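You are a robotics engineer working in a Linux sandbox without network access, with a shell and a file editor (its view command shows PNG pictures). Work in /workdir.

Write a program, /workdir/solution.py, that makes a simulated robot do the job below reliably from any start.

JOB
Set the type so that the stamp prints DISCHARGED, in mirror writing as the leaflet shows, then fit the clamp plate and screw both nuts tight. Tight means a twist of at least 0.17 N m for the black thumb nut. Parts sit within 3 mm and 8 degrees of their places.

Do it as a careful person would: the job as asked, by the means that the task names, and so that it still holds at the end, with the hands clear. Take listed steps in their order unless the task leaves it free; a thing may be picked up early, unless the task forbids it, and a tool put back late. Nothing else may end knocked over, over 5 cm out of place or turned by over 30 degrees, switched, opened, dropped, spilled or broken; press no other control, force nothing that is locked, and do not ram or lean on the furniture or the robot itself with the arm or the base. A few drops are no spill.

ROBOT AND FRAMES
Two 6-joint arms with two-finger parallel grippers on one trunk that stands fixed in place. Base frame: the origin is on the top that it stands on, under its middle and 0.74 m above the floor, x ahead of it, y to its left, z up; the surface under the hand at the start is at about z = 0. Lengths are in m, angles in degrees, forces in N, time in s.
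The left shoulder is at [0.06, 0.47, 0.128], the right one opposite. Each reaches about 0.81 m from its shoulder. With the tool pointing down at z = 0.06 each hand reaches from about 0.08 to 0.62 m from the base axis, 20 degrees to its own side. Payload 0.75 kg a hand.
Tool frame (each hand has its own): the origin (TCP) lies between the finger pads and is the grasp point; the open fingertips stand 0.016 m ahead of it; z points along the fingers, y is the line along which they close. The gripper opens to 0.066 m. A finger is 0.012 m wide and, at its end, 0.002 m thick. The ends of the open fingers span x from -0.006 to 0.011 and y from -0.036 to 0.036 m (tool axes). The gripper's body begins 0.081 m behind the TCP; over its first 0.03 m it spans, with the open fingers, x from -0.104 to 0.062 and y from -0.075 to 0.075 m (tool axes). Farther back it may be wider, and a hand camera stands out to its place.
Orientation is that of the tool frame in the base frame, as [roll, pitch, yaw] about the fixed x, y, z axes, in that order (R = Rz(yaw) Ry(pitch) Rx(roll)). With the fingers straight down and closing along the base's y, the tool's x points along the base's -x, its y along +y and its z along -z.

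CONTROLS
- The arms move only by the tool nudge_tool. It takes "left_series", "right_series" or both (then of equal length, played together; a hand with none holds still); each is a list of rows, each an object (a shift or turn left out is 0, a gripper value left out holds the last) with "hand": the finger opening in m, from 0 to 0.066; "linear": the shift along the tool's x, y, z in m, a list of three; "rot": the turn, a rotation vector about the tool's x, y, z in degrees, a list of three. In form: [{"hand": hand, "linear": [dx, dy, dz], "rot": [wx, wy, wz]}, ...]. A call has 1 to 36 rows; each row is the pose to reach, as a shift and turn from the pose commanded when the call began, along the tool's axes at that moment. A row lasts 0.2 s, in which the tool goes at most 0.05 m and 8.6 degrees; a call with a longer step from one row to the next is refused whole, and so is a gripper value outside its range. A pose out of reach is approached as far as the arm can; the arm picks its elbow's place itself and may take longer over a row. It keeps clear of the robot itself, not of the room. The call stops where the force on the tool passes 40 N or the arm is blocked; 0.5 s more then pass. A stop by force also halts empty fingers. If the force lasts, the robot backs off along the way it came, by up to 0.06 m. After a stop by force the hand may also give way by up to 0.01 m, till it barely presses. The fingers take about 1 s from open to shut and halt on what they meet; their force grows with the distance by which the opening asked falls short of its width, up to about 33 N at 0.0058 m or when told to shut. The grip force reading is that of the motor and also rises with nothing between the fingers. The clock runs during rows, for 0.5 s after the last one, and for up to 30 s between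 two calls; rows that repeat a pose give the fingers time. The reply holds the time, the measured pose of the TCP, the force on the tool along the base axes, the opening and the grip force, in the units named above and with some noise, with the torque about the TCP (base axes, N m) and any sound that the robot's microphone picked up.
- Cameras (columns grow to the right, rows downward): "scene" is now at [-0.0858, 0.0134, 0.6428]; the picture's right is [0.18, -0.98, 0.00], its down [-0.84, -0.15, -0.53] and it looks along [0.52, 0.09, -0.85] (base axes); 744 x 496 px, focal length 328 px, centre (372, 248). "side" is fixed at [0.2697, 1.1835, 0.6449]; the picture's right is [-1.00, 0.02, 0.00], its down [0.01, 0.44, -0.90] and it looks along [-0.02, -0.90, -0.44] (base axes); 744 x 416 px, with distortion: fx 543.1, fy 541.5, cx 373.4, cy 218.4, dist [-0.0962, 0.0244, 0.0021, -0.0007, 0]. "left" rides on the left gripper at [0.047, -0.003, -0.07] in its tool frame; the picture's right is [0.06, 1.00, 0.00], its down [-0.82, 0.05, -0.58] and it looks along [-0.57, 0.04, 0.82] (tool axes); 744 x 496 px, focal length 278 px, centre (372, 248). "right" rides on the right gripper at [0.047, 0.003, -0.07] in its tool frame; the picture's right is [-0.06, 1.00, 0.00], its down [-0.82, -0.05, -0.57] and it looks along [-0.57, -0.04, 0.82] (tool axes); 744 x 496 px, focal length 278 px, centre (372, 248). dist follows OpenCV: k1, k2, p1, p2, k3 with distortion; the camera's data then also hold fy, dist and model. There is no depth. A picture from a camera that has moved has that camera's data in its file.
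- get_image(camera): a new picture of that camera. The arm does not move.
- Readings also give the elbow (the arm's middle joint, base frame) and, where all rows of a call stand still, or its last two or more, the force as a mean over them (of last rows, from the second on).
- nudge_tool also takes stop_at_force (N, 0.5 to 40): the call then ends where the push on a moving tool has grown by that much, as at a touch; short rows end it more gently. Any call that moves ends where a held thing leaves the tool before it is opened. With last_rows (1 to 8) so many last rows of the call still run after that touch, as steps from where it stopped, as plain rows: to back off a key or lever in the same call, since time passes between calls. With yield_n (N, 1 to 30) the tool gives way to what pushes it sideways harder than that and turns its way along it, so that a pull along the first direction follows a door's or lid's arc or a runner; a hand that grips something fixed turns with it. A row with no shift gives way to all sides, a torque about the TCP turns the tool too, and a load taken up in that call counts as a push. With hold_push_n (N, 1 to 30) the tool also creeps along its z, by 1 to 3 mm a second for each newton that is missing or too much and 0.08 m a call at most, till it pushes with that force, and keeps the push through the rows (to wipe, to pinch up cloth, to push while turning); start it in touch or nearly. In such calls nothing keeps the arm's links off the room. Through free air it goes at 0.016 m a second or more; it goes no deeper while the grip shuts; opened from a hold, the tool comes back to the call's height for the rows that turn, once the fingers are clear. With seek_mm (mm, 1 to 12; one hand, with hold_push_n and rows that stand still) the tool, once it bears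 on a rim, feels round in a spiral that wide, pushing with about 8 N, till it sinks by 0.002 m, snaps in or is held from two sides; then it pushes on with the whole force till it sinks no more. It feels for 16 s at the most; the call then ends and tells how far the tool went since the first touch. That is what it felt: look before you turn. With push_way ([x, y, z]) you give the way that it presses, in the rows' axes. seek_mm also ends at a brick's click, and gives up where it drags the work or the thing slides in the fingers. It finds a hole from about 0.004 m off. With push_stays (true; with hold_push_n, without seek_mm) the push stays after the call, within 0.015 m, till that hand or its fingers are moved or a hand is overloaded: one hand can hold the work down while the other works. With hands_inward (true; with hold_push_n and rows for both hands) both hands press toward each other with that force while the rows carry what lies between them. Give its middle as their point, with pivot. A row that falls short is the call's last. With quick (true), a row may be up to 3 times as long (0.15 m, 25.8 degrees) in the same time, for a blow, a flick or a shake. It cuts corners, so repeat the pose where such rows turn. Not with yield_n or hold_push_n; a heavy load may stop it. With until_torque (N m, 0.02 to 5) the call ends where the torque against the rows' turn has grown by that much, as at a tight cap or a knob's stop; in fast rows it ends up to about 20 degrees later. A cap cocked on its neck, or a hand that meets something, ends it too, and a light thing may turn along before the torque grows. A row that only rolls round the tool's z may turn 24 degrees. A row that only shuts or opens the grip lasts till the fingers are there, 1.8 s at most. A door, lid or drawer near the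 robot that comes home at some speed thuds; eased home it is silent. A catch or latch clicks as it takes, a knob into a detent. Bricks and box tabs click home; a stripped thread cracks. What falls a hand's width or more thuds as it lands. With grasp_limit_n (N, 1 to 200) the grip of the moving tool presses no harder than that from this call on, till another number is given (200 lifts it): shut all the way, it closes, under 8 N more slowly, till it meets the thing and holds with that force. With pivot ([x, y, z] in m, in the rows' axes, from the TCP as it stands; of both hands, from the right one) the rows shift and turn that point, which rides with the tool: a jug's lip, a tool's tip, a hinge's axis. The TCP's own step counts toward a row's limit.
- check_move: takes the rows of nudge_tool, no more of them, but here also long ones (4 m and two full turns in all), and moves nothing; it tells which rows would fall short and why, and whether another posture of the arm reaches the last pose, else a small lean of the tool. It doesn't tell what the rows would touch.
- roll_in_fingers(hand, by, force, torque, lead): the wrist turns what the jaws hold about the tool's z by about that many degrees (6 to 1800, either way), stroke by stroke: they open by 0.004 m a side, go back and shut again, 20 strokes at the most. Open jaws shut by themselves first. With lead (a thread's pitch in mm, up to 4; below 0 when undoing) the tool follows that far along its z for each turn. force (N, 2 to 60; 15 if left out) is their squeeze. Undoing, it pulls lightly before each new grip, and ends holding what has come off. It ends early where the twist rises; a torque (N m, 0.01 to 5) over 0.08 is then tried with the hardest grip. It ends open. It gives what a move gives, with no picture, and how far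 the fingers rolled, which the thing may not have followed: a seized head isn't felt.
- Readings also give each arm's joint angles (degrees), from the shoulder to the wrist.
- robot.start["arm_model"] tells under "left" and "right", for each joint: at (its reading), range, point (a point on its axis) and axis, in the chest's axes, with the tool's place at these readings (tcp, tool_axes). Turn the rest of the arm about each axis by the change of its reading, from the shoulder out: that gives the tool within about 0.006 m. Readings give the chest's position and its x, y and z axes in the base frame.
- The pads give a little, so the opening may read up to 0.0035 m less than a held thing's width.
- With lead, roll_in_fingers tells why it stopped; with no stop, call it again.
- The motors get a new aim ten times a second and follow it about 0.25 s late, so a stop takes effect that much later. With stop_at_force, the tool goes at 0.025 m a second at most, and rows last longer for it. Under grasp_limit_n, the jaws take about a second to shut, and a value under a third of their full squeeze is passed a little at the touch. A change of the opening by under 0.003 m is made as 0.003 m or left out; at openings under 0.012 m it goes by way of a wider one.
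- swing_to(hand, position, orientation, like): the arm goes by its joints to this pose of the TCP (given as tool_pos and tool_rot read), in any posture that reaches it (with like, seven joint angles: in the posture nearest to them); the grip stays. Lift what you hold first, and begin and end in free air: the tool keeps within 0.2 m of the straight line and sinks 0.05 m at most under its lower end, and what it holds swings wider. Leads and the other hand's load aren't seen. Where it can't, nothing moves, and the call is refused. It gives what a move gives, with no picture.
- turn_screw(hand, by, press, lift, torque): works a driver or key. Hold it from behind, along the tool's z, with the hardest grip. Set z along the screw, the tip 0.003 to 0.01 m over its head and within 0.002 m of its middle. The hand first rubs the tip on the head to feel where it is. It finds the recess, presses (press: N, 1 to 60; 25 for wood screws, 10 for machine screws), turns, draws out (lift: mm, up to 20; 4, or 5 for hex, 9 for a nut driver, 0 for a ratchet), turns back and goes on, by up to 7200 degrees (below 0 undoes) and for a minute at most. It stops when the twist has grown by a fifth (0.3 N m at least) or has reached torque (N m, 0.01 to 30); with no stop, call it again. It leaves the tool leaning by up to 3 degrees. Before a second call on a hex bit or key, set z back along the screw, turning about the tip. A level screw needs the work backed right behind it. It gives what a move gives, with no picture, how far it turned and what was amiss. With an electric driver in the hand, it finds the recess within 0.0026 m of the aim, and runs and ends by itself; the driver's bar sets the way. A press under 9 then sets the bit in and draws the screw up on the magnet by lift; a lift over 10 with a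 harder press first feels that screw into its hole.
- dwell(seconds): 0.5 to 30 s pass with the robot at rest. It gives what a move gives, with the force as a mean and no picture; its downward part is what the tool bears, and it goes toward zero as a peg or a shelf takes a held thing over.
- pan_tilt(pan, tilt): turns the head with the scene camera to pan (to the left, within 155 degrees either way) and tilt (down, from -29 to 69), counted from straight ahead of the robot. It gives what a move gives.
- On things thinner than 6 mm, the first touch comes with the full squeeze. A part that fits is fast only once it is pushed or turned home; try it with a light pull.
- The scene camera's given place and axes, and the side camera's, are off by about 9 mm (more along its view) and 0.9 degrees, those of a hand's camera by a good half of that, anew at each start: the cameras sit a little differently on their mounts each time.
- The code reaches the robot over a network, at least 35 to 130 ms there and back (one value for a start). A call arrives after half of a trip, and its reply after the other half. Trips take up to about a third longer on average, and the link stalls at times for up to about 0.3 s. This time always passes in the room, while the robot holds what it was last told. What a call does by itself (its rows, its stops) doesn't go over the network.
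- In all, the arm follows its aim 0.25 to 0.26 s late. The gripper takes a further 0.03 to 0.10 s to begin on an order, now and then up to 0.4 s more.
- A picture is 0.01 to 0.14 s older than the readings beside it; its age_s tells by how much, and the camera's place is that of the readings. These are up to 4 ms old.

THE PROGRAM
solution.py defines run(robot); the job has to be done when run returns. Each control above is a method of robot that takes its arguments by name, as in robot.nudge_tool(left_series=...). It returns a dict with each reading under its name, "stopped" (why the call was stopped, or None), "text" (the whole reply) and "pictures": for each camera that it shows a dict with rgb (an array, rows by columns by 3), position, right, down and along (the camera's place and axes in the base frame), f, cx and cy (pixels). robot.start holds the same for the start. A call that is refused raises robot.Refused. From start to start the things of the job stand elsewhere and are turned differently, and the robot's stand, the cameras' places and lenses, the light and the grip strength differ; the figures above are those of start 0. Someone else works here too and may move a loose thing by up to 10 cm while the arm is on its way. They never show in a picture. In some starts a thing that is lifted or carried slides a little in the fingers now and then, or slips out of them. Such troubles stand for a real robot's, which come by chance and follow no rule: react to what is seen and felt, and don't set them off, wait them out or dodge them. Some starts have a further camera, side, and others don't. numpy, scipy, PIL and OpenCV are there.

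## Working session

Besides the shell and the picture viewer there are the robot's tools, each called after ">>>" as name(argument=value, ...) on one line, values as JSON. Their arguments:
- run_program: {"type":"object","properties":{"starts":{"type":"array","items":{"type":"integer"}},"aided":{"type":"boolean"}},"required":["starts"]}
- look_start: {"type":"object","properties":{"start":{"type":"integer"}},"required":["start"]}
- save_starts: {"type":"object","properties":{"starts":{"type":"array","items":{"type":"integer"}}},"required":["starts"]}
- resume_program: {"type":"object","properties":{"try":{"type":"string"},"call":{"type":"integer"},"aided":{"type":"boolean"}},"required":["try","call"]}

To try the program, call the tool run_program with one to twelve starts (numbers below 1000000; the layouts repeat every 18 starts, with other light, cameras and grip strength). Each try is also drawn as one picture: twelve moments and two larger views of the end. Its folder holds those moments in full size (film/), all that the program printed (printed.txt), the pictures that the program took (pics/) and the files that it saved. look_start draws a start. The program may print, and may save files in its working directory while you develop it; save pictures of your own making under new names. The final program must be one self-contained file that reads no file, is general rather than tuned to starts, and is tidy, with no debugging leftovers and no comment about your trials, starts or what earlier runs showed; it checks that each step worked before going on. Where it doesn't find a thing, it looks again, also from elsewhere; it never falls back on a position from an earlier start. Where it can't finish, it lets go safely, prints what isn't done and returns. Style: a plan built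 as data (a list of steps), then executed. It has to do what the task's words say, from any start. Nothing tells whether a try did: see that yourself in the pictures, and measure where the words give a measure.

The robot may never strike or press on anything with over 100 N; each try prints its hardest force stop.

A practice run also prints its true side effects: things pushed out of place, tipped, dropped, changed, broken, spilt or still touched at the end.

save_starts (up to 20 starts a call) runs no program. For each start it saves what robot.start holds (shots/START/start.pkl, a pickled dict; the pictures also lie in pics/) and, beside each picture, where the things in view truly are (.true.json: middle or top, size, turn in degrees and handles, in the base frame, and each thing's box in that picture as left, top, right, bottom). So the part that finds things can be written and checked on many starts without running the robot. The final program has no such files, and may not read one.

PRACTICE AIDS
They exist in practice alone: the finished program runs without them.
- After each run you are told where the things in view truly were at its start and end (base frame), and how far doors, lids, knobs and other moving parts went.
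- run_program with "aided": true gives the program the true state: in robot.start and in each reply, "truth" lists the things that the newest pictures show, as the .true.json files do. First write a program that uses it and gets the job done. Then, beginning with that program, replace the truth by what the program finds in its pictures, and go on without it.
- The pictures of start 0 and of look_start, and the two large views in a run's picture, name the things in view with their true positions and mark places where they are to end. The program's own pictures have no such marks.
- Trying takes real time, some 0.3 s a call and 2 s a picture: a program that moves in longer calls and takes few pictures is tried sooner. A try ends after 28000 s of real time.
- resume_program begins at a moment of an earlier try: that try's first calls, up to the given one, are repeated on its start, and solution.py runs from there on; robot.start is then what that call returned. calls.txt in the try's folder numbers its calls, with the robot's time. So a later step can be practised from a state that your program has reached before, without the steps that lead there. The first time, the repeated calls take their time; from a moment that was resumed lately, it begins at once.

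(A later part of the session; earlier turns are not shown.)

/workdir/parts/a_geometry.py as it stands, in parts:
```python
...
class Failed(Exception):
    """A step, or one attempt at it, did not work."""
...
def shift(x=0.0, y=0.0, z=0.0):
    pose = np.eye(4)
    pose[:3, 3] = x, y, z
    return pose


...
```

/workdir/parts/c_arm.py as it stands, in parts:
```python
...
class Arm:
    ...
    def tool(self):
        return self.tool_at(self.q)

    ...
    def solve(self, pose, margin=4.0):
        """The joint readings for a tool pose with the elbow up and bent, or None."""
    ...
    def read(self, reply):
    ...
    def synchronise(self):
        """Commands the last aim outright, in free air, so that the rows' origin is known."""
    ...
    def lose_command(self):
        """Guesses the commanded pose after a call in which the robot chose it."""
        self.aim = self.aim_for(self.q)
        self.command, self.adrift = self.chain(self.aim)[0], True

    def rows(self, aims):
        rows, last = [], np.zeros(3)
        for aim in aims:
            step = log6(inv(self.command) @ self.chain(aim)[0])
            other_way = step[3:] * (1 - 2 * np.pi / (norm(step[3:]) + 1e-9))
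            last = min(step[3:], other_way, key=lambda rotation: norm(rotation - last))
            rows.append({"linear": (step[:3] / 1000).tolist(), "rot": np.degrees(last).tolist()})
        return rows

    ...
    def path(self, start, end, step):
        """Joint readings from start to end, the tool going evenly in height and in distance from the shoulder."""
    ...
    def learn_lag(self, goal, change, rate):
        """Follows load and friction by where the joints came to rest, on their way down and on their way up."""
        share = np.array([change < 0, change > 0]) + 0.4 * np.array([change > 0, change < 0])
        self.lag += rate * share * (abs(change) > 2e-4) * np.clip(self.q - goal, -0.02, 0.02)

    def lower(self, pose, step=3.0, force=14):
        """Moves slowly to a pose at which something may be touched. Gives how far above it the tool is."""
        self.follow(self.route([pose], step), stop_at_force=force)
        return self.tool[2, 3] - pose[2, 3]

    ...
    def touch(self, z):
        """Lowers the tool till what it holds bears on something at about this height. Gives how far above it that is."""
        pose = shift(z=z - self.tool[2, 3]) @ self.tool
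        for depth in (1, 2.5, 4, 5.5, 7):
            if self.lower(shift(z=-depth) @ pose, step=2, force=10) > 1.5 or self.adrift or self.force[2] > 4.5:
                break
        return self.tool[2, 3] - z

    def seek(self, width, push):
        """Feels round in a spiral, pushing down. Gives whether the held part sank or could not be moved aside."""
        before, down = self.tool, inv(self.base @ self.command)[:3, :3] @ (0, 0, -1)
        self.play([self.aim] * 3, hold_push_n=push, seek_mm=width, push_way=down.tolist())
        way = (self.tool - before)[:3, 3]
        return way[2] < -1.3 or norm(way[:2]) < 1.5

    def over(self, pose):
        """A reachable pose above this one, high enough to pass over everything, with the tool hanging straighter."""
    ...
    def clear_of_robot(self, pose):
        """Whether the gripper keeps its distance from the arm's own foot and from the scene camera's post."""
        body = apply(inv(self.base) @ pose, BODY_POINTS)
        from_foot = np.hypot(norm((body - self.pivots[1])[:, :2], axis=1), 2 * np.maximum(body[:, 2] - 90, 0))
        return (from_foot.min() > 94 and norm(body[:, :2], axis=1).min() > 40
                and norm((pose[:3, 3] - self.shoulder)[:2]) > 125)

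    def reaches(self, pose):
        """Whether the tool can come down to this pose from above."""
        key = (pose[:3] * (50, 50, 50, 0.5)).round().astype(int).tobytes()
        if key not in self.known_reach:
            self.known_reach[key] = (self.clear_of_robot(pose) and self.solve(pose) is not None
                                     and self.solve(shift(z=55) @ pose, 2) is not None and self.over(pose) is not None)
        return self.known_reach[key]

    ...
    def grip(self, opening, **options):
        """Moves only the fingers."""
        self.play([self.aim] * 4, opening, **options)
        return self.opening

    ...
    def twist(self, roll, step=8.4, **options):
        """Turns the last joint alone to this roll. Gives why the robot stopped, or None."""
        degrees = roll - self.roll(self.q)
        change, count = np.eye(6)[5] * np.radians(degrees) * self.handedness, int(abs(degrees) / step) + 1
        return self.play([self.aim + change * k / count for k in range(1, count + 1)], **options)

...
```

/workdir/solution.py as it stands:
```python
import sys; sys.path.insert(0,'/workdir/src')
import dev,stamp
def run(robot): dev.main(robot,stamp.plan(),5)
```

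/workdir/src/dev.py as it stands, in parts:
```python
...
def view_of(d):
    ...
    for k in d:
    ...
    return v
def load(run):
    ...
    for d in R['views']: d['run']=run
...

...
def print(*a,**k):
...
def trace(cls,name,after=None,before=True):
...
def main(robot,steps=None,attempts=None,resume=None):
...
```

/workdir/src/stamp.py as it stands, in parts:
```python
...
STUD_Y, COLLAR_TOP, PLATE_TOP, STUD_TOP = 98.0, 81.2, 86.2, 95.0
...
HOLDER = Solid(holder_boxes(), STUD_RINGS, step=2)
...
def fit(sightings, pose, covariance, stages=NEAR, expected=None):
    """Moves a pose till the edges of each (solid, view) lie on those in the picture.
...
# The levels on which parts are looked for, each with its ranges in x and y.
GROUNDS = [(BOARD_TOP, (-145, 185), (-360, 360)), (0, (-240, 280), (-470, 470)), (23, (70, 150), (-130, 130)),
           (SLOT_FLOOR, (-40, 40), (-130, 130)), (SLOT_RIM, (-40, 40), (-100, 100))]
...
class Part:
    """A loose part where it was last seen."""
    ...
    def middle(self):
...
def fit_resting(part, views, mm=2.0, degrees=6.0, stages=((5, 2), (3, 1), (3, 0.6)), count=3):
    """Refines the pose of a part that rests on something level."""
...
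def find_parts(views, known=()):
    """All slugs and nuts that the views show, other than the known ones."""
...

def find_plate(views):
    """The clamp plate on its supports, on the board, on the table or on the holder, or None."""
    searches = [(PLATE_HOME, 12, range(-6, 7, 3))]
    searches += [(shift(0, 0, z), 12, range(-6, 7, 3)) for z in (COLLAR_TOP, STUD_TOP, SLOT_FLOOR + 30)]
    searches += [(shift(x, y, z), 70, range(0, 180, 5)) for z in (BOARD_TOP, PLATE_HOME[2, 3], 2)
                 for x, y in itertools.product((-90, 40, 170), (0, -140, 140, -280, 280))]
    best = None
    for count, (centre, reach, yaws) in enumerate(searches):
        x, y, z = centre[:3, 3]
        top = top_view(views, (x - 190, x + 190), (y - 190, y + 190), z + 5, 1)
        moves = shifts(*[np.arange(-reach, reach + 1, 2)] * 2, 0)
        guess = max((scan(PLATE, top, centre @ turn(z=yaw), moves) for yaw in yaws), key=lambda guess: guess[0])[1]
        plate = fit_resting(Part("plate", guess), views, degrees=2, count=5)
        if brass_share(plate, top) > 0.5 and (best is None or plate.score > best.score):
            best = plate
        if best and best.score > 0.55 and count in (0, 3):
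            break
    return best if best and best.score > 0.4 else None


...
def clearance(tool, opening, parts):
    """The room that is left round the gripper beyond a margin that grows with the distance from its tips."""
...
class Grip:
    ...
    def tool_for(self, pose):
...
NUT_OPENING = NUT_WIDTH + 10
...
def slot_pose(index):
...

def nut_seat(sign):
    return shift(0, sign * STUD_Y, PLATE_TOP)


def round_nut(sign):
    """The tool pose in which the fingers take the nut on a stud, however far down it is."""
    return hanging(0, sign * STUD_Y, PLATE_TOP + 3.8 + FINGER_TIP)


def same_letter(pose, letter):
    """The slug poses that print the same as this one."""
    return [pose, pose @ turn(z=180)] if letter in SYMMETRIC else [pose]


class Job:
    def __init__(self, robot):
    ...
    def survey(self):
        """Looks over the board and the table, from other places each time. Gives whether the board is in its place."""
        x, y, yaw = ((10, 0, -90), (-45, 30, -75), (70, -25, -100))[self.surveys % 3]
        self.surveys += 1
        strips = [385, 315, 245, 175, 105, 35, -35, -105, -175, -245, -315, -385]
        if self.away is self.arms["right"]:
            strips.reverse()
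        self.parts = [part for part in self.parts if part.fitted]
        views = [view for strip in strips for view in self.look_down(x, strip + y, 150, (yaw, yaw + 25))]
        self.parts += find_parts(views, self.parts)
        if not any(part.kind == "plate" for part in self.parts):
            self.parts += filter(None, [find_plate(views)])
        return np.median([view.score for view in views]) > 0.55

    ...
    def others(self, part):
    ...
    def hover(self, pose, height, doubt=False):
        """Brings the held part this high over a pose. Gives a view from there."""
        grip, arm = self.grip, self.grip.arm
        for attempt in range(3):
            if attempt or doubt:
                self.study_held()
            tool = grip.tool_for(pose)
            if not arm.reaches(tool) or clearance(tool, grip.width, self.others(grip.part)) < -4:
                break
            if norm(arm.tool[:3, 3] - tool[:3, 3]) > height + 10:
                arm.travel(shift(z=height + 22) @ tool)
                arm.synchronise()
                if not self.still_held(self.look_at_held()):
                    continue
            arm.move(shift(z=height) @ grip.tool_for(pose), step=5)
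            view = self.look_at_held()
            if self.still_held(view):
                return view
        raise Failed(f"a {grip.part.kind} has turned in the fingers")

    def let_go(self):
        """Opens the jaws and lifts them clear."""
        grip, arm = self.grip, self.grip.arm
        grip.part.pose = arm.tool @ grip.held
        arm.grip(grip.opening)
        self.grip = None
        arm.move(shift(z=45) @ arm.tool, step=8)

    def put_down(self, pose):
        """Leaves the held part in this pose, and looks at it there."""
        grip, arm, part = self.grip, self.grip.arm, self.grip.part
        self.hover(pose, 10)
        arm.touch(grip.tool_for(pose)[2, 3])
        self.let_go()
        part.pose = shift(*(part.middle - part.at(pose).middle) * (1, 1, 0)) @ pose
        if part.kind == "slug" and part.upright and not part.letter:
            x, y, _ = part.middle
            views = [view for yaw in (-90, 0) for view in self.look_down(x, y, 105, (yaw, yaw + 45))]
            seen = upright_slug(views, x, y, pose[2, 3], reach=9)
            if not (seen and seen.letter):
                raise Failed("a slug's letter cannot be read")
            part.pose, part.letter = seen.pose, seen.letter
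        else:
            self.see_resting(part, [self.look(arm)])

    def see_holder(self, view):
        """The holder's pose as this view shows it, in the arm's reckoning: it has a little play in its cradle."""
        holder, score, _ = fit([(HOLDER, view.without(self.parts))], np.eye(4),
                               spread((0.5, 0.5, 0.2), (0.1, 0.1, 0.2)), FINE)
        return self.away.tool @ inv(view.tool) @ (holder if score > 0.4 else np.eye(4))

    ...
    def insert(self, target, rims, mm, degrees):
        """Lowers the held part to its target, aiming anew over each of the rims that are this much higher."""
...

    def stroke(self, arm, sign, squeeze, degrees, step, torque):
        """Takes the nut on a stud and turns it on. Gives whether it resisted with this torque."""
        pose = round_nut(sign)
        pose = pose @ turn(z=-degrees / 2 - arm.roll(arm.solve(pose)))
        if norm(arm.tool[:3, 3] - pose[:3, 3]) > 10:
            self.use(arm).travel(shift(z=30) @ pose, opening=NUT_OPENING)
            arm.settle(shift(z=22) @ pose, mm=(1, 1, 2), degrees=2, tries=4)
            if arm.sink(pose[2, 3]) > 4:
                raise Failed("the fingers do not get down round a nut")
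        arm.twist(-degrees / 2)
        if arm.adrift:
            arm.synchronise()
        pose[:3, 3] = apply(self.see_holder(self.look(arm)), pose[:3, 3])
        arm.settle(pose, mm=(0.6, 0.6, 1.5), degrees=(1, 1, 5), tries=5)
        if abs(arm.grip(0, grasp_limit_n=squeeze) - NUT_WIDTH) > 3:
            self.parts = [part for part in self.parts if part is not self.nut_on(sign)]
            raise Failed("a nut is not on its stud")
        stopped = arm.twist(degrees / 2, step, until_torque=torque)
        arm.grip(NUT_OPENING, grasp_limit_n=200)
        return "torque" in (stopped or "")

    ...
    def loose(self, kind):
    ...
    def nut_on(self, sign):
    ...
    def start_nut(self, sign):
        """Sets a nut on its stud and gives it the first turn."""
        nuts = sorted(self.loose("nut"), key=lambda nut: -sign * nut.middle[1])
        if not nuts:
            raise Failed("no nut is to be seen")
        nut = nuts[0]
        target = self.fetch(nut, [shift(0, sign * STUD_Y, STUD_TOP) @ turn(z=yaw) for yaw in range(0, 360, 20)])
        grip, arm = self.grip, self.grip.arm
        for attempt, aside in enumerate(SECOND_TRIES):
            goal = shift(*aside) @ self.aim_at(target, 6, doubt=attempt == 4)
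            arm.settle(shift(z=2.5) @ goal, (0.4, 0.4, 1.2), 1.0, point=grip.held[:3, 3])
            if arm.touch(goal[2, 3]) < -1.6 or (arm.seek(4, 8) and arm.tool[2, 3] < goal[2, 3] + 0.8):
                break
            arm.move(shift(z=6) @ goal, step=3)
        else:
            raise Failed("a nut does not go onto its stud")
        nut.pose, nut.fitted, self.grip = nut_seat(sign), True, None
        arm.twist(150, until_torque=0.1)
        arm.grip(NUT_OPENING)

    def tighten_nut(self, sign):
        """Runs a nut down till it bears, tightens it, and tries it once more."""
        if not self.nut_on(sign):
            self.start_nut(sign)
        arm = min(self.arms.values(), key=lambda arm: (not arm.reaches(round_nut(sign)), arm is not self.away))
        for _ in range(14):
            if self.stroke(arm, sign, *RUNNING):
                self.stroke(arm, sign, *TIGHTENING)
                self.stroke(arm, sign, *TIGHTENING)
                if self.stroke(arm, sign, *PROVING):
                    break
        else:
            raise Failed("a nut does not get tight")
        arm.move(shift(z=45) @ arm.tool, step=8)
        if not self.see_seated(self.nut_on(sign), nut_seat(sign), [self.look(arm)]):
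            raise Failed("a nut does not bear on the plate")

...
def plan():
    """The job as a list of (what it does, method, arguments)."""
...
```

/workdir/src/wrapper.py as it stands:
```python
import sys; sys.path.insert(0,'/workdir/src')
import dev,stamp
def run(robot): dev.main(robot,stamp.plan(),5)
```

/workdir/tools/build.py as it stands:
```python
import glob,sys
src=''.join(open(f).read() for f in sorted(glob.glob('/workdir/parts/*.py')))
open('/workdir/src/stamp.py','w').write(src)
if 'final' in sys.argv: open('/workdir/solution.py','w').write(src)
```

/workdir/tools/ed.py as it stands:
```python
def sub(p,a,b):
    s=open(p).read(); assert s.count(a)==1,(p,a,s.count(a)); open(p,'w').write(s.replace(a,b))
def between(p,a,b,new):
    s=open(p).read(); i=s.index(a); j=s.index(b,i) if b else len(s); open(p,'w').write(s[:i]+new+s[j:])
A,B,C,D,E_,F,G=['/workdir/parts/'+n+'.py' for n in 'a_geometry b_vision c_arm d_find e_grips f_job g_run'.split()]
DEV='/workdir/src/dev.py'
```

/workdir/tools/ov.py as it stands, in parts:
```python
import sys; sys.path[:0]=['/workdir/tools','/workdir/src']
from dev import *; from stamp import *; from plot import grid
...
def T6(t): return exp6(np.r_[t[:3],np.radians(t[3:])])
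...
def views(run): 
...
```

```bash
cd /workdir && cat > /tmp/e.py <<'E'
import sys; sys.path.insert(0,'/workdir/tools')
from ed import *
sub(C,'''        self.lag += rate * share * (abs(change) > 2e-4) * np.clip(self.q - goal, -0.02, 0.02)
''','''        step = rate * share * (abs(change) > 2e-4) * np.clip(self.q - goal, -0.02, 0.02)
        self.lag = np.clip(self.lag + step, -0.01, 0.01)
''')
sub(C,'''    def rows(self, aims):''','''    def relax(self):
        """Ends a push, so that the tool stays where it is when it lets go."""
        self.lose_command()
        self.synchronise()

    def rows(self, aims):''')
sub(C,'''        for depth in (1, 2.5, 4, 5.5, 7):
            if self.lower(shift(z=-depth) @ pose, step=2, force=10) > 1.5 or self.adrift or self.force[2] > 4.5:
                break
''','''        for depth in (2, 3.5, 5, 6.5, 8):
            if self.lower(shift(z=-depth) @ pose, step=2, force=10) > 2.6 or self.adrift or self.force[2] > 6:
                break
''')
sub(C,'''        way = (self.tool - before)[:3, 3]
''','''        way = (self.tool - before)[:3, 3]
        self.relax()
''')
sub(F,'''        arm.touch(grip.tool_for(pose)[2, 3])
        self.let_go()''','''        arm.touch(grip.tool_for(pose)[2, 3])
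        self.let_go()''')
sub(F,'''        grip.part.pose = arm.tool @ grip.held
        arm.grip(grip.opening)
''','''        arm.relax()
        grip.part.pose = arm.tool @ grip.held
        arm.grip(grip.opening)
''')
sub(F,'''            if arm.touch(goal[2, 3]) < -1.6 or (arm.seek(4, 8) and arm.tool[2, 3] < goal[2, 3] + 0.8):
                break
''','''            above = arm.touch(goal[2, 3])
            if above < -1.3 or (above < 2.5 and arm.seek(2.5, 8) and arm.touch(goal[2, 3] - 2) < 2.5):
                break
''')
sub(F,'''        arm.twist(150, until_torque=0.1)
        arm.grip(NUT_OPENING)
''','''        arm.twist(150, until_torque=0.1)
        arm.relax()
        arm.grip(NUT_OPENING)
''')
sub(F,'''        nuts = sorted(self.loose("nut"), key=lambda nut: -sign * nut.middle[1])
''','''        if self.nut_on(sign):
            return
        nuts = sorted(self.loose("nut"), key=lambda nut: -sign * nut.middle[1])
''')
sub(F,'''        if not self.nut_on(sign):
            self.start_nut(sign)
        arm = min(''','''        self.start_nut(sign)
        arm = min(''')
sub(F,'''            self.parts = [part for part in self.parts if part is not self.nut_on(sign)]
''','')
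sub(F,'''        holder, score, _ = fit([(HOLDER''','''        if view.score < 0.3:
            raise Failed("the board is not where it was")
        holder, score, _ = fit([(HOLDER''')
sub(F,'''        self.parts += find_parts(views, self.parts)
''','''        if any(part.kind == "plate" for part in self.parts):
            self.parts = [part for part in self.parts if part.kind != "nut"] + list(nuts_on_studs(views))
        self.parts += find_parts(views, self.parts)
''')
sub(F,'''def nut_seat(sign):
    return shift(0, sign * STUD_Y, PLATE_TOP)


''','')
sub(D,'''def find_plate(views):''','''def nut_seat(sign):
    return shift(0, sign * STUD_Y, PLATE_TOP)


def nuts_on_studs(views):
    """The nuts that are on a stud, however far down."""
    for sign in (1, -1):
        nuts = [fit_resting(Part("nut", shift(z=z) @ nut_seat(sign)), views, 0.7) for z in (0, 2, 4, 6, 8)]
        nut = max(nuts, key=lambda nut: nut.score)
        if nut.score > 0.4:
            nut.fitted = True
            yield nut


def find_plate(views):''')
E
python /tmp/e.py && python tools/build.py && cat > /tmp/q.py <<'E'
import sys; sys.path.insert(0,'/workdir/tools')
from ov import *
for run,lo,hi in (('027_start0',612,637),('027_start24',574,599),('021_start4',696,722)):
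    R,V=views(run); vs=[view_of(d) for n,d in V.items() if lo<n<=hi and d['tag']=='survey']
    for sign in(1,-1): print(run,len(vs),sign,[round(fit_resting(Part("nut", shift(z=z) @ nut_seat(sign)), vs, 0.7).score,2) for z in (0,2,4,6,8)])
E
OMP_NUM_THREADS=1 python /tmp/q.py; awk '/== .*set letter 6/{f=1} /== .*set letter 7/{f=0} f' runs/027_start0/trace.txt | grep -v "allows" | cut -c1-150 | head -42;  awk '/== .*set letter 6/{f=1} /== .*set letter 7/{f=0} f' runs/027_start23/trace.txt | grep -v "allows\|settle" | cut -c1-150 | head -32
```

```text
027_start0 12 1 [np.float64(0.12), np.float64(0.09), np.float64(0.09), np.float64(0.06), np.float64(0.05)]
027_start0 12 -1 [np.float64(0.18), np.float64(0.37), np.float64(0.57), np.float64(0.56), np.float64(0.51)]
027_start24 12 1 [np.float64(0.19), np.float64(0.12), np.float64(0.1), np.float64(0.1), np.float64(0.08)]
027_start24 12 -1 [np.float64(0.18), np.float64(0.15), np.float64(0.51), np.float64(0.56), np.float64(0.5)]
021_start4 12 1 [np.float64(0.12), np.float64(0.07), np.float64(0.06), np.float64(0.05), np.float64(0.05)]
021_start4 12 -1 [np.float64(0.09), np.float64(0.08), np.float64(0.09), np.float64(0.05), np.float64(0.07)]
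== [243] set letter 6, A t=401
[243] fetch <slug A [  -6.1 -275.9   23.7] hd-19 ln0 s0.96> [P[ 0.   6.7 72. ]h0l0]
 [246] take <grip right ax0 op26 <slug A [  -6.1 -275.9   23.7] hd-19 ln0 s0.96> held [   0.5    0.    33.2 -127.1 -127.1    0.6]>
  [250] see_resting -> <slug A [  -6.1 -276.2   23.7] hd-18 ln0 s0.71><view n250 s0.77>
  [252] see_resting -> <slug A [  -6.1 -276.3   23.6] hd-18 ln0 s0.68><view n252 s0.77>
  [252] settle -> True [-0.4 -0.2 -0.9  0.2 -0.1  0.3]
  [253] lower -> 1.1  F[ 0.8 -0.2  1. ] err[0.5 0.7 1.1]
  [253] settle -> True [ 0.8  0.2 -1.1  0.1  0.2 -0.2]
 [256] take -> [  -0.6   -0.1   34.3 -126.9 -126.8    0.8] s0.51
[256] fetch -> P[ 0.   6.7 72. ]h0l0
!! set letter 6, A: a slug has turned in the fingers
[256] recover 
 [258] put_down P[ -10. -270.   10.]h0l0
  [261] still_held -> True [  -0.6   -0.1   34.5 -127.1 -127.     0.5] s0.56 w14.8 <view n261 s0.77>
  [263] still_held -> True [  -0.7   -0.1   34.6 -127.2 -127.2    0.4] s0.59 w14.8 <view n263 s0.76>
   [264] lower -> 0.5  F[-0.7  0.7  3.1] err[ 0.  -0.1  0.5]
   [265] lower -> 2.0  F[-0.3 -2.   8.1] err[0.3 0.4 2. ]
  [265] touch -> -0.5
  [268] see_resting -> <slug A [ -10.4 -268.4   23.6] hd0 ln0 s0.66><view n268 s0.77>
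 [295] survey -> 
    <slug E [ 67.5 263.2  23.9] hd34 ln0 s1.02>
    <slug G [-80.1 -17.3  24.3] hd151 ln0 s1.01>
    <slug D [ 130.8 -316.4   23.8] hd133 ln0 s1.00>
    <slug T [-55.  179.9  24.1] hd-1 ln0 s0.99>
    <slug A [ -10.3 -268.5   24. ] hd-0 ln0 s0.98>
    <slug R [119.8 308.4  24. ] hd-18 ln0 s0.95>
    <slug N [  45.4 -179.8   24. ] hd1 ln1 s0.95>
    <nut None [ -38.1 -139.    16.5] hd0 ln0 s0.74>
    <nut None [  7.2 141.9  16.6] hd0 ln0 s0.69>
    <plate None [110.4   0.   20. ] hd-0 ln0 s0.66> cpu19
== [295] set letter 6, A t=481
[295] fetch <slug A [ -10.3 -268.5   24. ] hd-0 ln0 s0.98> [P[ 0.   6.7 72. ]h0l0]
 [298] take <grip right ax0 op26 <slug A [ -10.3 -268.5   24. ] hd-0 ln0 s0.98> held [  0.2   0.1  33.2 127.1 127.1  -0.1]>
  [301] see_resting -> <slug A [ -10.4 -268.3   23.9] hd0 ln0 s0.66><view n301 s0.77>
  [303] see_resting -> <slug A [ -10.4 -268.4   23.8] hd0 ln0 s0.65><view n303 s0.76>
  [303] settle -> True [-0.  -0.2  0.3 -0.   0.1 -0.5]
  [304] lower -> 0.7  F[-0.3  0.2  1.3] err[-0.4  0.3  0.7]
  [304] settle -> True [ 0.3 -0.4 -0.7 -0.1  0.2 -0.4]
 [307] take -> [  0.   -0.   32.8 127.2 127.1   0.2] s0.54
[307] fetch -> P[ 0.   6.7 72. ]h0l0
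[310] still_held -> True [  -0.    -0.    32.7 -127.2 -127.2    0.5] s0.44 w14.8 <view n310 s0.71>
[312] still_held -> True [  -0.1    0.1   32.8 -127.2 -127.2    0.6] s0.38 w14.8 <view n312 s0.72>
== [193] set letter 6, A t=334
[193] fetch <slug None [  60.1 -357.2    5.4] hd-16 ln90 s0.75> []
 [198] take <grip right ax0 op26 <slug None [  60.1 -357.2    5.4] hd-16 ln90 s0.75> held [ 22.    0.   11.7 -69.4 -69.3  69.4]>
!! set letter 6, A: a slug is not where it was
[201] recover 
 [228] survey -> 
    <slug R [-83.4 283.1  24.2] hd120 ln0 s1.03>
    <slug E [120.9 311.5  24. ] hd11 ln0 s1.00>
    <slug T [-55.1 179.8  24. ] hd-1 ln0 s0.99>
    <slug N [  45.2 -180.    24.1] hd1 ln1 s0.98>
    <slug D [ -38.1 -266.1   23.8] hd179 ln0 s0.94>
    <slug G [-60.1 -21.1  24.3] hd48 ln0 s0.91>
    <nut None [ 69.3 211.1  16.3] hd-0 ln0 s0.69>
    <nut None [ 115.  -190.2   16.3] hd0 ln1 s0.64>
    <slug None [  29.4 -433.1    5.5] hd-20 ln90 s0.56>
    <plate None [110.2  -0.4  20.3] hd0 ln0 s0.66> cpu19
== [228] set letter 6, A t=395
[228] fetch <slug None [  29.4 -433.1    5.5] hd-20 ln90 s0.56> []
 [233] take <grip right ax2 op40 <slug None [  29.4 -433.1    5.5] hd-20 ln90 s0.56> held [   2.4   15.    12.3   10.7  122.2 -121.8]>
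  [236] see_resting -> <slug None [  28.9 -433.3    5.6] hd-21 ln90 s0.66><view n236 s0.68>
  [238] see_resting -> <slug None [  29.1 -433.2    6. ] hd-21 ln90 s0.61><view n238 s0.44>
  [240] lower -> 0.6  F[1.  0.3 1. ] err[ 1.  -0.2  0.6]
 [243] take -> [   3.2   13.8   12.3   10.8  121.9 -121.9] s0.51
 [243] put_down P[  95.  -286.    15.5]h0l90
  [246] still_held -> True [   3.1   13.8   12.4   10.9  121.8 -121.9] s0.45 w28.8 <view n246 s0.77>
  [248] still_held -> True [   3.1   13.9   12.4   11.   121.7 -121.8] s0.46 w28.8 <view n248 s0.76>
   [249] lower -> 1.2  F[-1.6 -2.2  9.6] err[ 0.6 -0.   1.2]
  [249] touch -> 0.2
  [252] see_resting -> <slug None [  95.6 -297.2   15.6] hd-0 ln90 s0.67><view n252 s0.77>
 [254] take <grip right ax0 op26 <slug None [  95.6 -297.2   15.6] hd-0 ln90 s0.67> held [ 16.7   0.   22.7 -92.8 -92.8  50.4]>
  [257] see_resting -> <slug None [  95.7 -297.2   15.7] hd-0 ln90 s0.80><view n257 s0.78>
  [259] see_resting -> <slug None [  95.7 -297.2   15.8] hd-0 ln90 s0.77><view n259 s0.78>
```

```bash
cd /workdir && cat > /tmp/q.py <<'E'
import sys; sys.path.insert(0,'/workdir/tools')
from ov import *
job=pickle.load(open('runs/027_start0/state_295.pkl','rb')); a=job.arms['right']; a.known_reach={}
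for h in ([0.5,0,33.2,-127.1,-127.1,0.6],[-0.6,-0.1,34.3,-126.9,-126.8,0.8]):
    tool=slot_pose(5)@inv(T6(np.array(h)))
    q=a.solve(tool,-5)
    print(a.reaches(tool),a.clear_of_robot(tool),np.degrees(q),np.degrees(a.limits),a.solve(shift(z=55)@tool,2) is not None,a.over(tool) is not None,clearance(tool,16,[p for p in job.parts if p.letter!='A']))
    for z in (0,55):
        l=inv(a.base)@shift(z=z)@tool; print(norm(l[:3,3]-200*l[:3,2]-a.pivots[1]))
print(a.pivots)
E
OMP_NUM_THREADS=1 python /tmp/q.py
```

```text
True True [ 66.9   43.79  46.68  -1.57  88.34 156.41] [[-175. -104.    2. -175. -105. -175.]
 [ 175.   70.  178.  175.  126.  175.]] True True 0.5250730989829151
578.0267729234782
597.2160155439238
False True [ 67.06  44.48  45.2   -1.85  89.38 156.6 ] [[-175. -104.    2. -175. -105. -175.]
 [ 175.   70.  178.  175.  126.  175.]] False True 2.227444675446412
580.3306923015429
599.5446288226358
[[  59.9 -470.1   80. ]
 [  59.9 -470.1  128. ]
 [ 132.8 -380.9  411.4]
 [ 257.5 -228.4  445.7]
 [ 319.9 -152.1  462.9]
 [ 318.3 -153.9  358.2]]
```

```bash
cd /workdir && cat > /tmp/e.py <<'E'
import sys; sys.path.insert(0,'/workdir/tools')
from ed import *
sub(F,'''            if not arm.reaches(tool) or clearance(tool, grip.width, self.others(grip.part)) < -4:
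                break
''','''            if (arm.solve(tool, margin=0) is None or arm.over(tool) is None
                    or clearance(tool, grip.width, self.others(grip.part)) < -4):
                break
''')
sub(D,'(0, (-240, 280), (-470, 470))','(0, (-240, 290), (-520, 520))')
sub(F,'''        self.surveys += 1
        strips = [385, 315, 245, 175, 105, 35, -35, -105, -175, -245, -315, -385]
        if self.away is self.arms["right"]:
            strips.reverse()
''','''        outermost = 455 if self.surveys else 385
        strips = range(-outermost, outermost + 1, 70)[::1 if self.away is self.arms["right"] else -1]
        self.surveys += 1
''')
sub(F,'''        if nut.score > 0.4:''' if False else '''    def stroke(self''','''    def stroke(self''')
sub(D,'''        if nut.score > 0.4:''','''        if nut.score > 0.35:''')
E
python /tmp/e.py && python tools/build.py; cat > solution.py <<'E'
import sys; sys.path.insert(0,'/workdir/src')
import dev,stamp
def run(robot): dev.main(robot,stamp.plan()[16:],5,('027_start0',525))
E
python -c "
import sys; sys.path.insert(0,'src'); import stamp; print([(i,s[0]) for i,s in enumerate(stamp.plan())][13:])"
```

```text
[(13, 'set letter 10, D'), (14, 'check the type'), (15, 'fit the clamp plate'), (16, 'start the right nut'), (17, 'tighten the right nut'), (18, 'start the left nut'), (19, 'tighten the left nut'), (20, 'take the hands clear')]
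```

>>> resume_program(try="027_start0", call=525)

```text
start 0: the program ran to its end; ended at 1340 s after 221 calls; force stops 0; side effects: none; picture: runs/028_start0/film.png
truly, at the start (base frame, m): letter d slug middle [0.355, -0.239, 0.025], turned 127.0 degrees; letter i slug middle [0.2, 0.381, 0.006], turned -85.0 degrees; letter s slug middle [0.183, -0.283, 0.025], turned -138.0 degrees; letter c slug middle [0.404, 0.284, 0.025], turned 98.0 degrees; letter h slug middle [0.345, 0.239, 0.025], turned 152.0 degrees; letter a slug middle [0.279, -0.251, 0.025], turned -109.0 degrees; letter r slug middle [0.404, 0.333, 0.025], turned -109.0 degrees; letter g slug middle [0.205, 0.008, 0.025], turned 62.0 degrees; letter e slug middle [0.352, 0.288, 0.025], turned -56.0 degrees; letter d slug middle [0.415, -0.291, 0.025], turned 41.0 degrees; brass clamp plate middle [0.395, 0.025, 0.021], turned -90.0 degrees; black thumb nut middle [0.292, 0.167, 0.016], turned -3.0 degrees; black thumb nut middle [0.247, -0.114, 0.016], turned -168.0 degrees; stamp holder middle [0.285, 0.025, 0.053], turned -90.0 degrees; letter n slug middle [0.33, -0.155, 0.025], turned -90.0 degrees; stamp board middle [0.305, 0.025, 0.032], turned -90.0 degrees
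truly, at the end (base frame, m): letter d slug middle [0.284, -0.036, 0.087], turned -90.0 degrees; letter i slug middle [0.284, -0.022, 0.087], turned -90.0 degrees; letter s slug middle [0.285, -0.009, 0.087], turned 90.0 degrees; letter c slug middle [0.285, 0.005, 0.087], turned -90.0 degrees; letter h slug middle [0.285, 0.018, 0.087], turned 90.0 degrees; letter a slug middle [0.285, 0.031, 0.087], turned -90.0 degrees; letter r slug middle [0.285, 0.045, 0.087], turned -90.0 degrees; letter g slug middle [0.285, 0.059, 0.087], turned -90.0 degrees; letter e slug middle [0.285, 0.072, 0.087], turned -90.0 degrees; letter d slug middle [0.285, 0.086, 0.087], turned -90.0 degrees; brass clamp plate middle [0.285, 0.026, 0.084], turned -90.0 degrees; black thumb nut middle [0.285, 0.123, 0.093], turned -92.0 degrees; black thumb nut middle [0.285, -0.073, 0.093], turned 180.0 degrees; letter t slug middle [0.23, 0.205, 0.025], turned -90.0 degrees; letter n slug middle [0.33, -0.155, 0.025], turned -90.0 degrees
```

```bash
cd /workdir && cp src/wrapper.py solution.py && cat > tools/digest.py <<'E'
import sys,glob,re
for f in sorted(glob.glob(f'/workdir/runs/{sys.argv[1]}_*/trace.txt')):
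    T=open(f).read().split('\n')
    seeks=sum('seek ->' in l for l in T); st=sum('study_held' in l for l in T)
    nut=[]; on=False
    for l in T:
        if l.startswith('=='): on='start the' in l
        if on and ('touch ->' in l or 'seek ->' in l): nut.append(l.split('-> ')[1].split()[0])
    prov=[re.sub(r'.*-> (\d+) (None|stopped in row (\d+)).*',lambda m:m[1]+':'+(m[3] or '-'),l) for l in T if re.search(r'twist -> (18|9) ',l)]
    seat=[float(l.split(' s')[2].split()[0]) for l in T if '] seated' in l]
    rd=[float(l.split(' m')[1].split()[0]) for l in T if l.startswith('   read')]
    print(f.split('/')[-2][4:],'seeks',seeks,'study',st,'nut',' '.join(nut),'| tight',' '.join(prov),'| seat',min(seat,default=0),'read',min(rd,default=0),len(rd),T[-2])
E
python tools/digest.py 028
```

```text
start0 seeks 0 study 0 nut -2.4 0.7 -2.0 | tight 18:15 18:18 9:4 18:- 18:3 9:19 | seat 0.57 read 0 0 cpu 12 rss 159
```

>>> run_program(starts=[20,28,30,32,33,34])

```text
start 20: the program ran to its end; ended at 1252 s after 638 calls; force stops 0; side effects: none; picture: runs/029_start20/film.png
truly, at the start (base frame, m): letter d slug middle [0.163, -0.24, 0.025], turned -175.0 degrees; letter i slug middle [0.278, 0.3, 0.025], turned 131.0 degrees; letter s slug middle [0.159, -0.297, 0.025], turned -159.0 degrees; letter c slug middle [0.28, 0.26, 0.025], turned -100.0 degrees; letter h slug middle [0.119, -0.023, 0.025], turned -126.0 degrees; letter a slug middle [0.257, -0.266, 0.025], turned 46.0 degrees; letter r slug middle [0.312, 0.342, 0.025], turned 176.0 degrees; letter g slug middle [0.132, -0.085, 0.025], turned 73.0 degrees; letter e slug middle [0.087, 0.297, 0.025], turned 57.0 degrees; letter d slug middle [0.088, -0.273, 0.025],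 turned -175.0 degrees; brass clamp plate middle [0.295, 0.025, 0.021], turned -90.0 degrees; black thumb nut middle [0.116, 0.089, 0.016], turned -71.0 degrees; black thumb nut middle [0.261, -0.194, 0.016], turned -158.0 degrees; stamp leaflet middle [0.445, 0.025, 0.133], turned -90.0 degrees; letter n slug middle [0.23, -0.155, 0.025], turned -90.0 degrees; stamp holder middle [0.185, 0.025, 0.053], turned -90.0 degrees
truly, at the end (base frame, m): letter d slug middle [0.185, 0.085, 0.087], turned -90.0 degrees; letter i slug middle [0.185, -0.022, 0.087], turned 90.0 degrees; letter s slug middle [0.185, -0.009, 0.087], turned 90.0 degrees; letter c slug middle [0.185, 0.004, 0.087], turned -90.0 degrees; letter h slug middle [0.185, 0.018, 0.087], turned 90.0 degrees; letter a slug middle [0.185, 0.032, 0.087], turned -90.0 degrees; letter r slug middle [0.185, 0.045, 0.087], turned -90.0 degrees; letter g slug middle [0.185, 0.058, 0.087], turned -90.0 degrees; letter e slug middle [0.185, 0.072, 0.087], turned -90.0 degrees; letter d slug middle [0.185, -0.036, 0.087], turned -90.0 degrees; brass clamp plate middle [0.184, 0.026, 0.084], turned -90.0 degrees; black thumb nut middle [0.185, 0.123, 0.093], turned 179.0 degrees; black thumb nut middle [0.185, -0.073, 0.093], turned -106.0 degrees; letter t slug middle [0.13, 0.205, 0.025], turned -90.0 degrees; letter n slug middle [0.23, -0.155, 0.025], turned -90.0 degrees

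start 28: the program ran to its end; ended at 1276 s after 694 calls; force stops 0; side effects: none; picture: runs/029_start28/film.png
truly, at the start (base frame, m): letter d slug middle [0.313, -0.232, 0.025], turned -56.0 degrees; letter i slug middle [0.268, 0.249, 0.025], turned 0.0 degrees; letter s slug middle [0.248, -0.291, 0.025], turned 111.0 degrees; letter c slug middle [0.185, 0.284, 0.025], turned -58.0 degrees; letter h slug middle [0.123, 0.058, 0.025], turned -78.0 degrees; letter a slug middle [0.32, -0.339, 0.006], turned -128.0 degrees; letter r slug middle [0.165, 0.247, 0.025], turned -116.0 degrees; letter g slug middle [0.135, -0.087, 0.025], turned 26.0 degrees; letter e slug middle [0.298, 0.333, 0.025], turned 9.0 degrees; letter d slug middle [0.336, -0.272, 0.025], turned -4.0 degrees; brass clamp plate middle [0.295, 0.025, 0.021], turned -90.0 degrees; black thumb nut middle [0.238, 0.087, 0.016], turned -167.0 degrees; black thumb nut middle [0.274, -0.138, 0.016], turned -124.0 degrees; letter n slug middle [0.23, -0.155, 0.025], turned -90.0 degrees; stamp leaflet middle [0.447, 0.009, 0.133], turned -90.0 degrees; stamp holder middle [0.185, 0.025, 0.053], turned -90.0 degrees
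truly, at the end (base frame, m): letter d slug middle [0.185, 0.085, 0.087], turned -90.0 degrees; letter i slug middle [0.185, -0.023, 0.087], turned -90.0 degrees; letter s slug middle [0.185, -0.009, 0.087], turned 90.0 degrees; letter c slug middle [0.185, 0.004, 0.087], turned -90.0 degrees; letter h slug middle [0.185, 0.018, 0.087], turned -90.0 degrees; letter a slug middle [0.185, 0.031, 0.087], turned -90.0 degrees; letter r slug middle [0.185, 0.045, 0.087], turned -90.0 degrees; letter g slug middle [0.185, 0.058, 0.087], turned -90.0 degrees; letter e slug middle [0.185, 0.072, 0.087], turned -90.0 degrees; letter d slug middle [0.185, -0.036, 0.087], turned -90.0 degrees; brass clamp plate middle [0.185, 0.024, 0.084], turned -90.0 degrees; black thumb nut middle [0.185, 0.123, 0.093], turned 82.0 degrees; black thumb nut middle [0.185, -0.073, 0.093], turned -97.0 degrees; letter t slug middle [0.13, 0.205, 0.025], turned -90.0 degrees; letter n slug middle [0.23, -0.155, 0.025], turned -90.0 degrees

start 30: the program ran to its end; ended at 1338 s after 691 calls; force stops 0; side effects: none; picture: runs/029_start30/film.png
truly, at the start (base frame, m): letter d slug middle [0.367, -0.319, 0.025], turned 131.0 degrees; letter i slug middle [0.288, 0.295, 0.025], turned 135.0 degrees; letter s slug middle [0.202, -0.298, 0.025], turned 82.0 degrees; letter c slug middle [0.2, 0.293, 0.025], turned -111.0 degrees; letter h slug middle [0.284, -0.009, 0.025], turned -90.0 degrees; letter a slug middle [0.262, -0.399, 0.006], turned -135.0 degrees; letter r slug middle [0.162, 0.287, 0.025], turned -141.0 degrees; letter g slug middle [0.234, -0.18, 0.025], turned 70.0 degrees; letter e slug middle [0.357, 0.263, 0.025], turned -76.0 degrees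; letter d slug middle [0.345, -0.351, 0.025], turned 93.0 degrees; brass clamp plate middle [0.345, -0.025, 0.021], turned -90.0 degrees; black thumb nut middle [0.338, 0.193, 0.016], turned -15.0 degrees; black thumb nut middle [0.3, 0.099, 0.016], turned -82.0 degrees; stamp holder middle [0.235, -0.025, 0.053], turned -90.0 degrees; letter n slug middle [0.28, -0.205, 0.025], turned -90.0 degrees; stamp leaflet middle [0.495, -0.025, 0.133], turned -90.0 degrees
truly, at the end (base frame, m): letter d slug middle [0.235, -0.086, 0.087], turned -90.0 degrees; letter i slug middle [0.235, -0.073, 0.087], turned 90.0 degrees; letter s slug middle [0.235, -0.059, 0.087], turned -90.0 degrees; letter c slug middle [0.235, -0.046, 0.087], turned -90.0 degrees; letter h slug middle [0.235, -0.032, 0.087], turned -90.0 degrees; letter a slug middle [0.235, -0.019, 0.087], turned -90.0 degrees; letter r slug middle [0.235, -0.005, 0.087], turned -90.0 degrees; letter g slug middle [0.235, 0.008, 0.087], turned -90.0 degrees; letter e slug middle [0.235, 0.022, 0.087], turned -90.0 degrees; letter d slug middle [0.235, 0.035, 0.087], turned -90.0 degrees; brass clamp plate middle [0.235, -0.025, 0.084], turned -90.0 degrees; black thumb nut middle [0.235, 0.073, 0.093], turned -121.0 degrees; black thumb nut middle [0.235, -0.123, 0.093], turned -46.0 degrees; letter n slug middle [0.28, -0.205, 0.025], turned -90.0 degrees; letter t slug middle [0.18, 0.155, 0.025], turned -90.0 degrees

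start 32: the program ran to its end; ended at 1330 s after 704 calls; force stops 0; side effects: none; picture: runs/029_start32/film.png
truly, at the start (base frame, m): letter d slug middle [0.36, -0.31, 0.025], turned 77.0 degrees; letter i slug middle [0.238, 0.233, 0.025], turned -2.0 degrees; letter s slug middle [0.336, -0.384, 0.006], turned 155.0 degrees; letter c slug middle [0.181, 0.242, 0.025], turned 40.0 degrees; letter h slug middle [0.296, -0.074, 0.025], turned 75.0 degrees; letter a slug middle [0.272, -0.294, 0.025], turned 83.0 degrees; letter r slug middle [0.337, 0.286, 0.025], turned -102.0 degrees; letter g slug middle [0.19, -0.18, 0.025], turned -179.0 degrees; letter e slug middle [0.24, 0.301, 0.025], turned 26.0 degrees; letter d slug middle [0.308, -0.318, 0.025], turned -128.0 degrees; brass clamp plate middle [0.345, -0.025, 0.021], turned -90.0 degrees; black thumb nut middle [0.287, 0.083, 0.016], turned 149.0 degrees; black thumb nut middle [0.357, -0.176, 0.016], turned -73.0 degrees; stamp holder middle [0.235, -0.025, 0.053], turned -90.0 degrees; letter n slug middle [0.28, -0.205, 0.025], turned -90.0 degrees; stamp leaflet middle [0.495, -0.025, 0.133], turned -90.0 degrees
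truly, at the end (base frame, m): letter d slug middle [0.235, -0.086, 0.087], turned -90.0 degrees; letter i slug middle [0.235, -0.072, 0.087], turned -90.0 degrees; letter s slug middle [0.235, -0.059, 0.087], turned -90.0 degrees; letter c slug middle [0.235, -0.045, 0.087], turned -90.0 degrees; letter h slug middle [0.235, -0.032, 0.087], turned -91.0 degrees; letter a slug middle [0.235, -0.018, 0.087], turned -90.0 degrees; letter r slug middle [0.235, -0.005, 0.087], turned -90.0 degrees; letter g slug middle [0.235, 0.009, 0.087], turned -90.0 degrees; letter e slug middle [0.235, 0.022, 0.087], turned -90.0 degrees; letter d slug middle [0.235, 0.036, 0.087], turned -90.0 degrees; brass clamp plate middle [0.235, -0.024, 0.084], turned -90.0 degrees; black thumb nut middle [0.235, 0.073, 0.093], turned 39.0 degrees; black thumb nut middle [0.235, -0.123, 0.093], turned -45.0 degrees; letter n slug middle [0.28, -0.205, 0.025], turned -90.0 degrees; letter t slug middle [0.18, 0.155, 0.025], turned -90.0 degrees

start 33: the program ran to its end; ended at 1178 s after 616 calls; force stops 0; side effects: none; picture: runs/029_start33/film.png
truly, at the start (base frame, m): letter d slug middle [0.207, -0.31, 0.025], turned -92.0 degrees; letter i slug middle [0.194, 0.234, 0.025], turned 81.0 degrees; letter s slug middle [0.222, -0.265, 0.025], turned -81.0 degrees; letter c slug middle [0.285, 0.237, 0.025], turned -105.0 degrees; letter h slug middle [0.193, 0.112, 0.025], turned 129.0 degrees; letter a slug middle [0.21, -0.344, 0.025], turned 56.0 degrees; letter r slug middle [0.348, 0.271, 0.025], turned -138.0 degrees; letter g slug middle [0.175, -0.077, 0.025], turned 10.0 degrees; letter e slug middle [0.215, 0.332, 0.006], turned 68.0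 degrees; letter d slug middle [0.349, -0.32, 0.025], turned 81.0 degrees; brass clamp plate middle [0.345, -0.025, 0.021], turned -90.0 degrees; black thumb nut middle [0.165, 0.072, 0.016], turned 163.0 degrees; black thumb nut middle [0.18, -0.183, 0.016], turned -131.0 degrees; stamp holder middle [0.235, -0.025, 0.053], turned -90.0 degrees; letter n slug middle [0.28, -0.205, 0.025], turned -90.0 degrees; stamp board middle [0.255, -0.025, 0.032], turned -90.0 degrees
truly, at the end (base frame, m): letter d slug middle [0.235, 0.035, 0.087], turned -90.0 degrees; letter i slug middle [0.235, -0.073, 0.087], turned -89.0 degrees; letter s slug middle [0.235, -0.059, 0.087], turned -90.0 degrees; letter c slug middle [0.235, -0.046, 0.087], turned -90.0 degrees; letter h slug middle [0.235, -0.032, 0.087], turned 90.0 degrees; letter a slug middle [0.235, -0.019, 0.087], turned -90.0 degrees; letter r slug middle [0.235, -0.005, 0.087], turned -90.0 degrees; letter g slug middle [0.235, 0.008, 0.087], turned -89.0 degrees; letter e slug middle [0.235, 0.022, 0.087], turned -89.0 degrees; letter d slug middle [0.235, -0.086, 0.087], turned -90.0 degrees; brass clamp plate middle [0.235, -0.025, 0.084], turned -90.0 degrees; black thumb nut middle [0.235, 0.073, 0.093], turned 73.0 degrees; black thumb nut middle [0.235, -0.123, 0.093], turned -142.0 degrees; letter n slug middle [0.28, -0.205, 0.025], turned -90.0 degrees; letter t slug middle [0.18, 0.155, 0.025], turned -90.0 degrees

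start 34: the program ran to its end; ended at 1421 s after 764 calls; force stops 0; side effects: none; picture: runs/029_start34/film.png
truly, at the start (base frame, m): letter d slug middle [0.323, -0.202, 0.025], turned 52.0 degrees; letter i slug middle [0.149, 0.354, 0.025], turned 133.0 degrees; letter s slug middle [0.264, -0.276, 0.025], turned -159.0 degrees; letter c slug middle [0.261, 0.38, 0.006], turned -59.0 degrees; letter h slug middle [0.194, 0.211, 0.025], turned 149.0 degrees; letter a slug middle [0.205, -0.275, 0.025], turned -135.0 degrees; letter r slug middle [0.135, 0.291, 0.025], turned 39.0 degrees; letter g slug middle [0.219, 0.166, 0.025], turned -76.0 degrees; letter e slug middle [0.089, 0.317, 0.025], turned -61.0 degrees; letter d slug middle [0.109, -0.25, 0.025], turned -3.0 degrees; brass clamp plate middle [0.295, 0.025, 0.021], turned -90.0 degrees; black thumb nut middle [0.126, 0.141, 0.016], turned -118.0 degrees; black thumb nut middle [0.179, -0.121, 0.016], turned 101.0 degrees; stamp leaflet middle [0.445, 0.025, 0.133], turned -90.0 degrees; letter n slug middle [0.23, -0.155, 0.025], turned -90.0 degrees; stamp holder middle [0.185, 0.025, 0.053], turned -90.0 degrees
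truly, at the end (base frame, m): letter d slug middle [0.185, -0.036, 0.087], turned -90.0 degrees; letter i slug middle [0.185, -0.022, 0.087], turned 90.0 degrees; letter s slug middle [0.185, -0.009, 0.087], turned 90.0 degrees; letter c slug middle [0.185, 0.005, 0.087], turned -90.0 degrees; letter h slug middle [0.185, 0.018, 0.087], turned 90.0 degrees; letter a slug middle [0.185, 0.032, 0.087], turned -90.0 degrees; letter r slug middle [0.185, 0.045, 0.087], turned -90.0 degrees; letter g slug middle [0.185, 0.059, 0.087], turned -90.0 degrees; letter e slug middle [0.185, 0.072, 0.087], turned -90.0 degrees; letter d slug middle [0.185, 0.086, 0.087], turned -90.0 degrees; brass clamp plate middle [0.184, 0.025, 0.084], turned 90.0 degrees; black thumb nut middle [0.185, 0.123, 0.093], turned 133.0 degrees; black thumb nut middle [0.185, -0.073, 0.093], turned -128.0 degrees; letter t slug middle [0.13, 0.206, 0.025], turned -90.0 degrees; letter n slug middle [0.23, -0.155, 0.025], turned -90.0 degrees
fit the clamp plate: the left arm did not get through: stopped in row 6 (left hand): the held thing left the tool; the commanded pose is now the measured one
fit the clamp plate: the left arm did not get through: stopped in row 13 (left hand): the held thing left the tool; the commanded pose is now the measured one
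```

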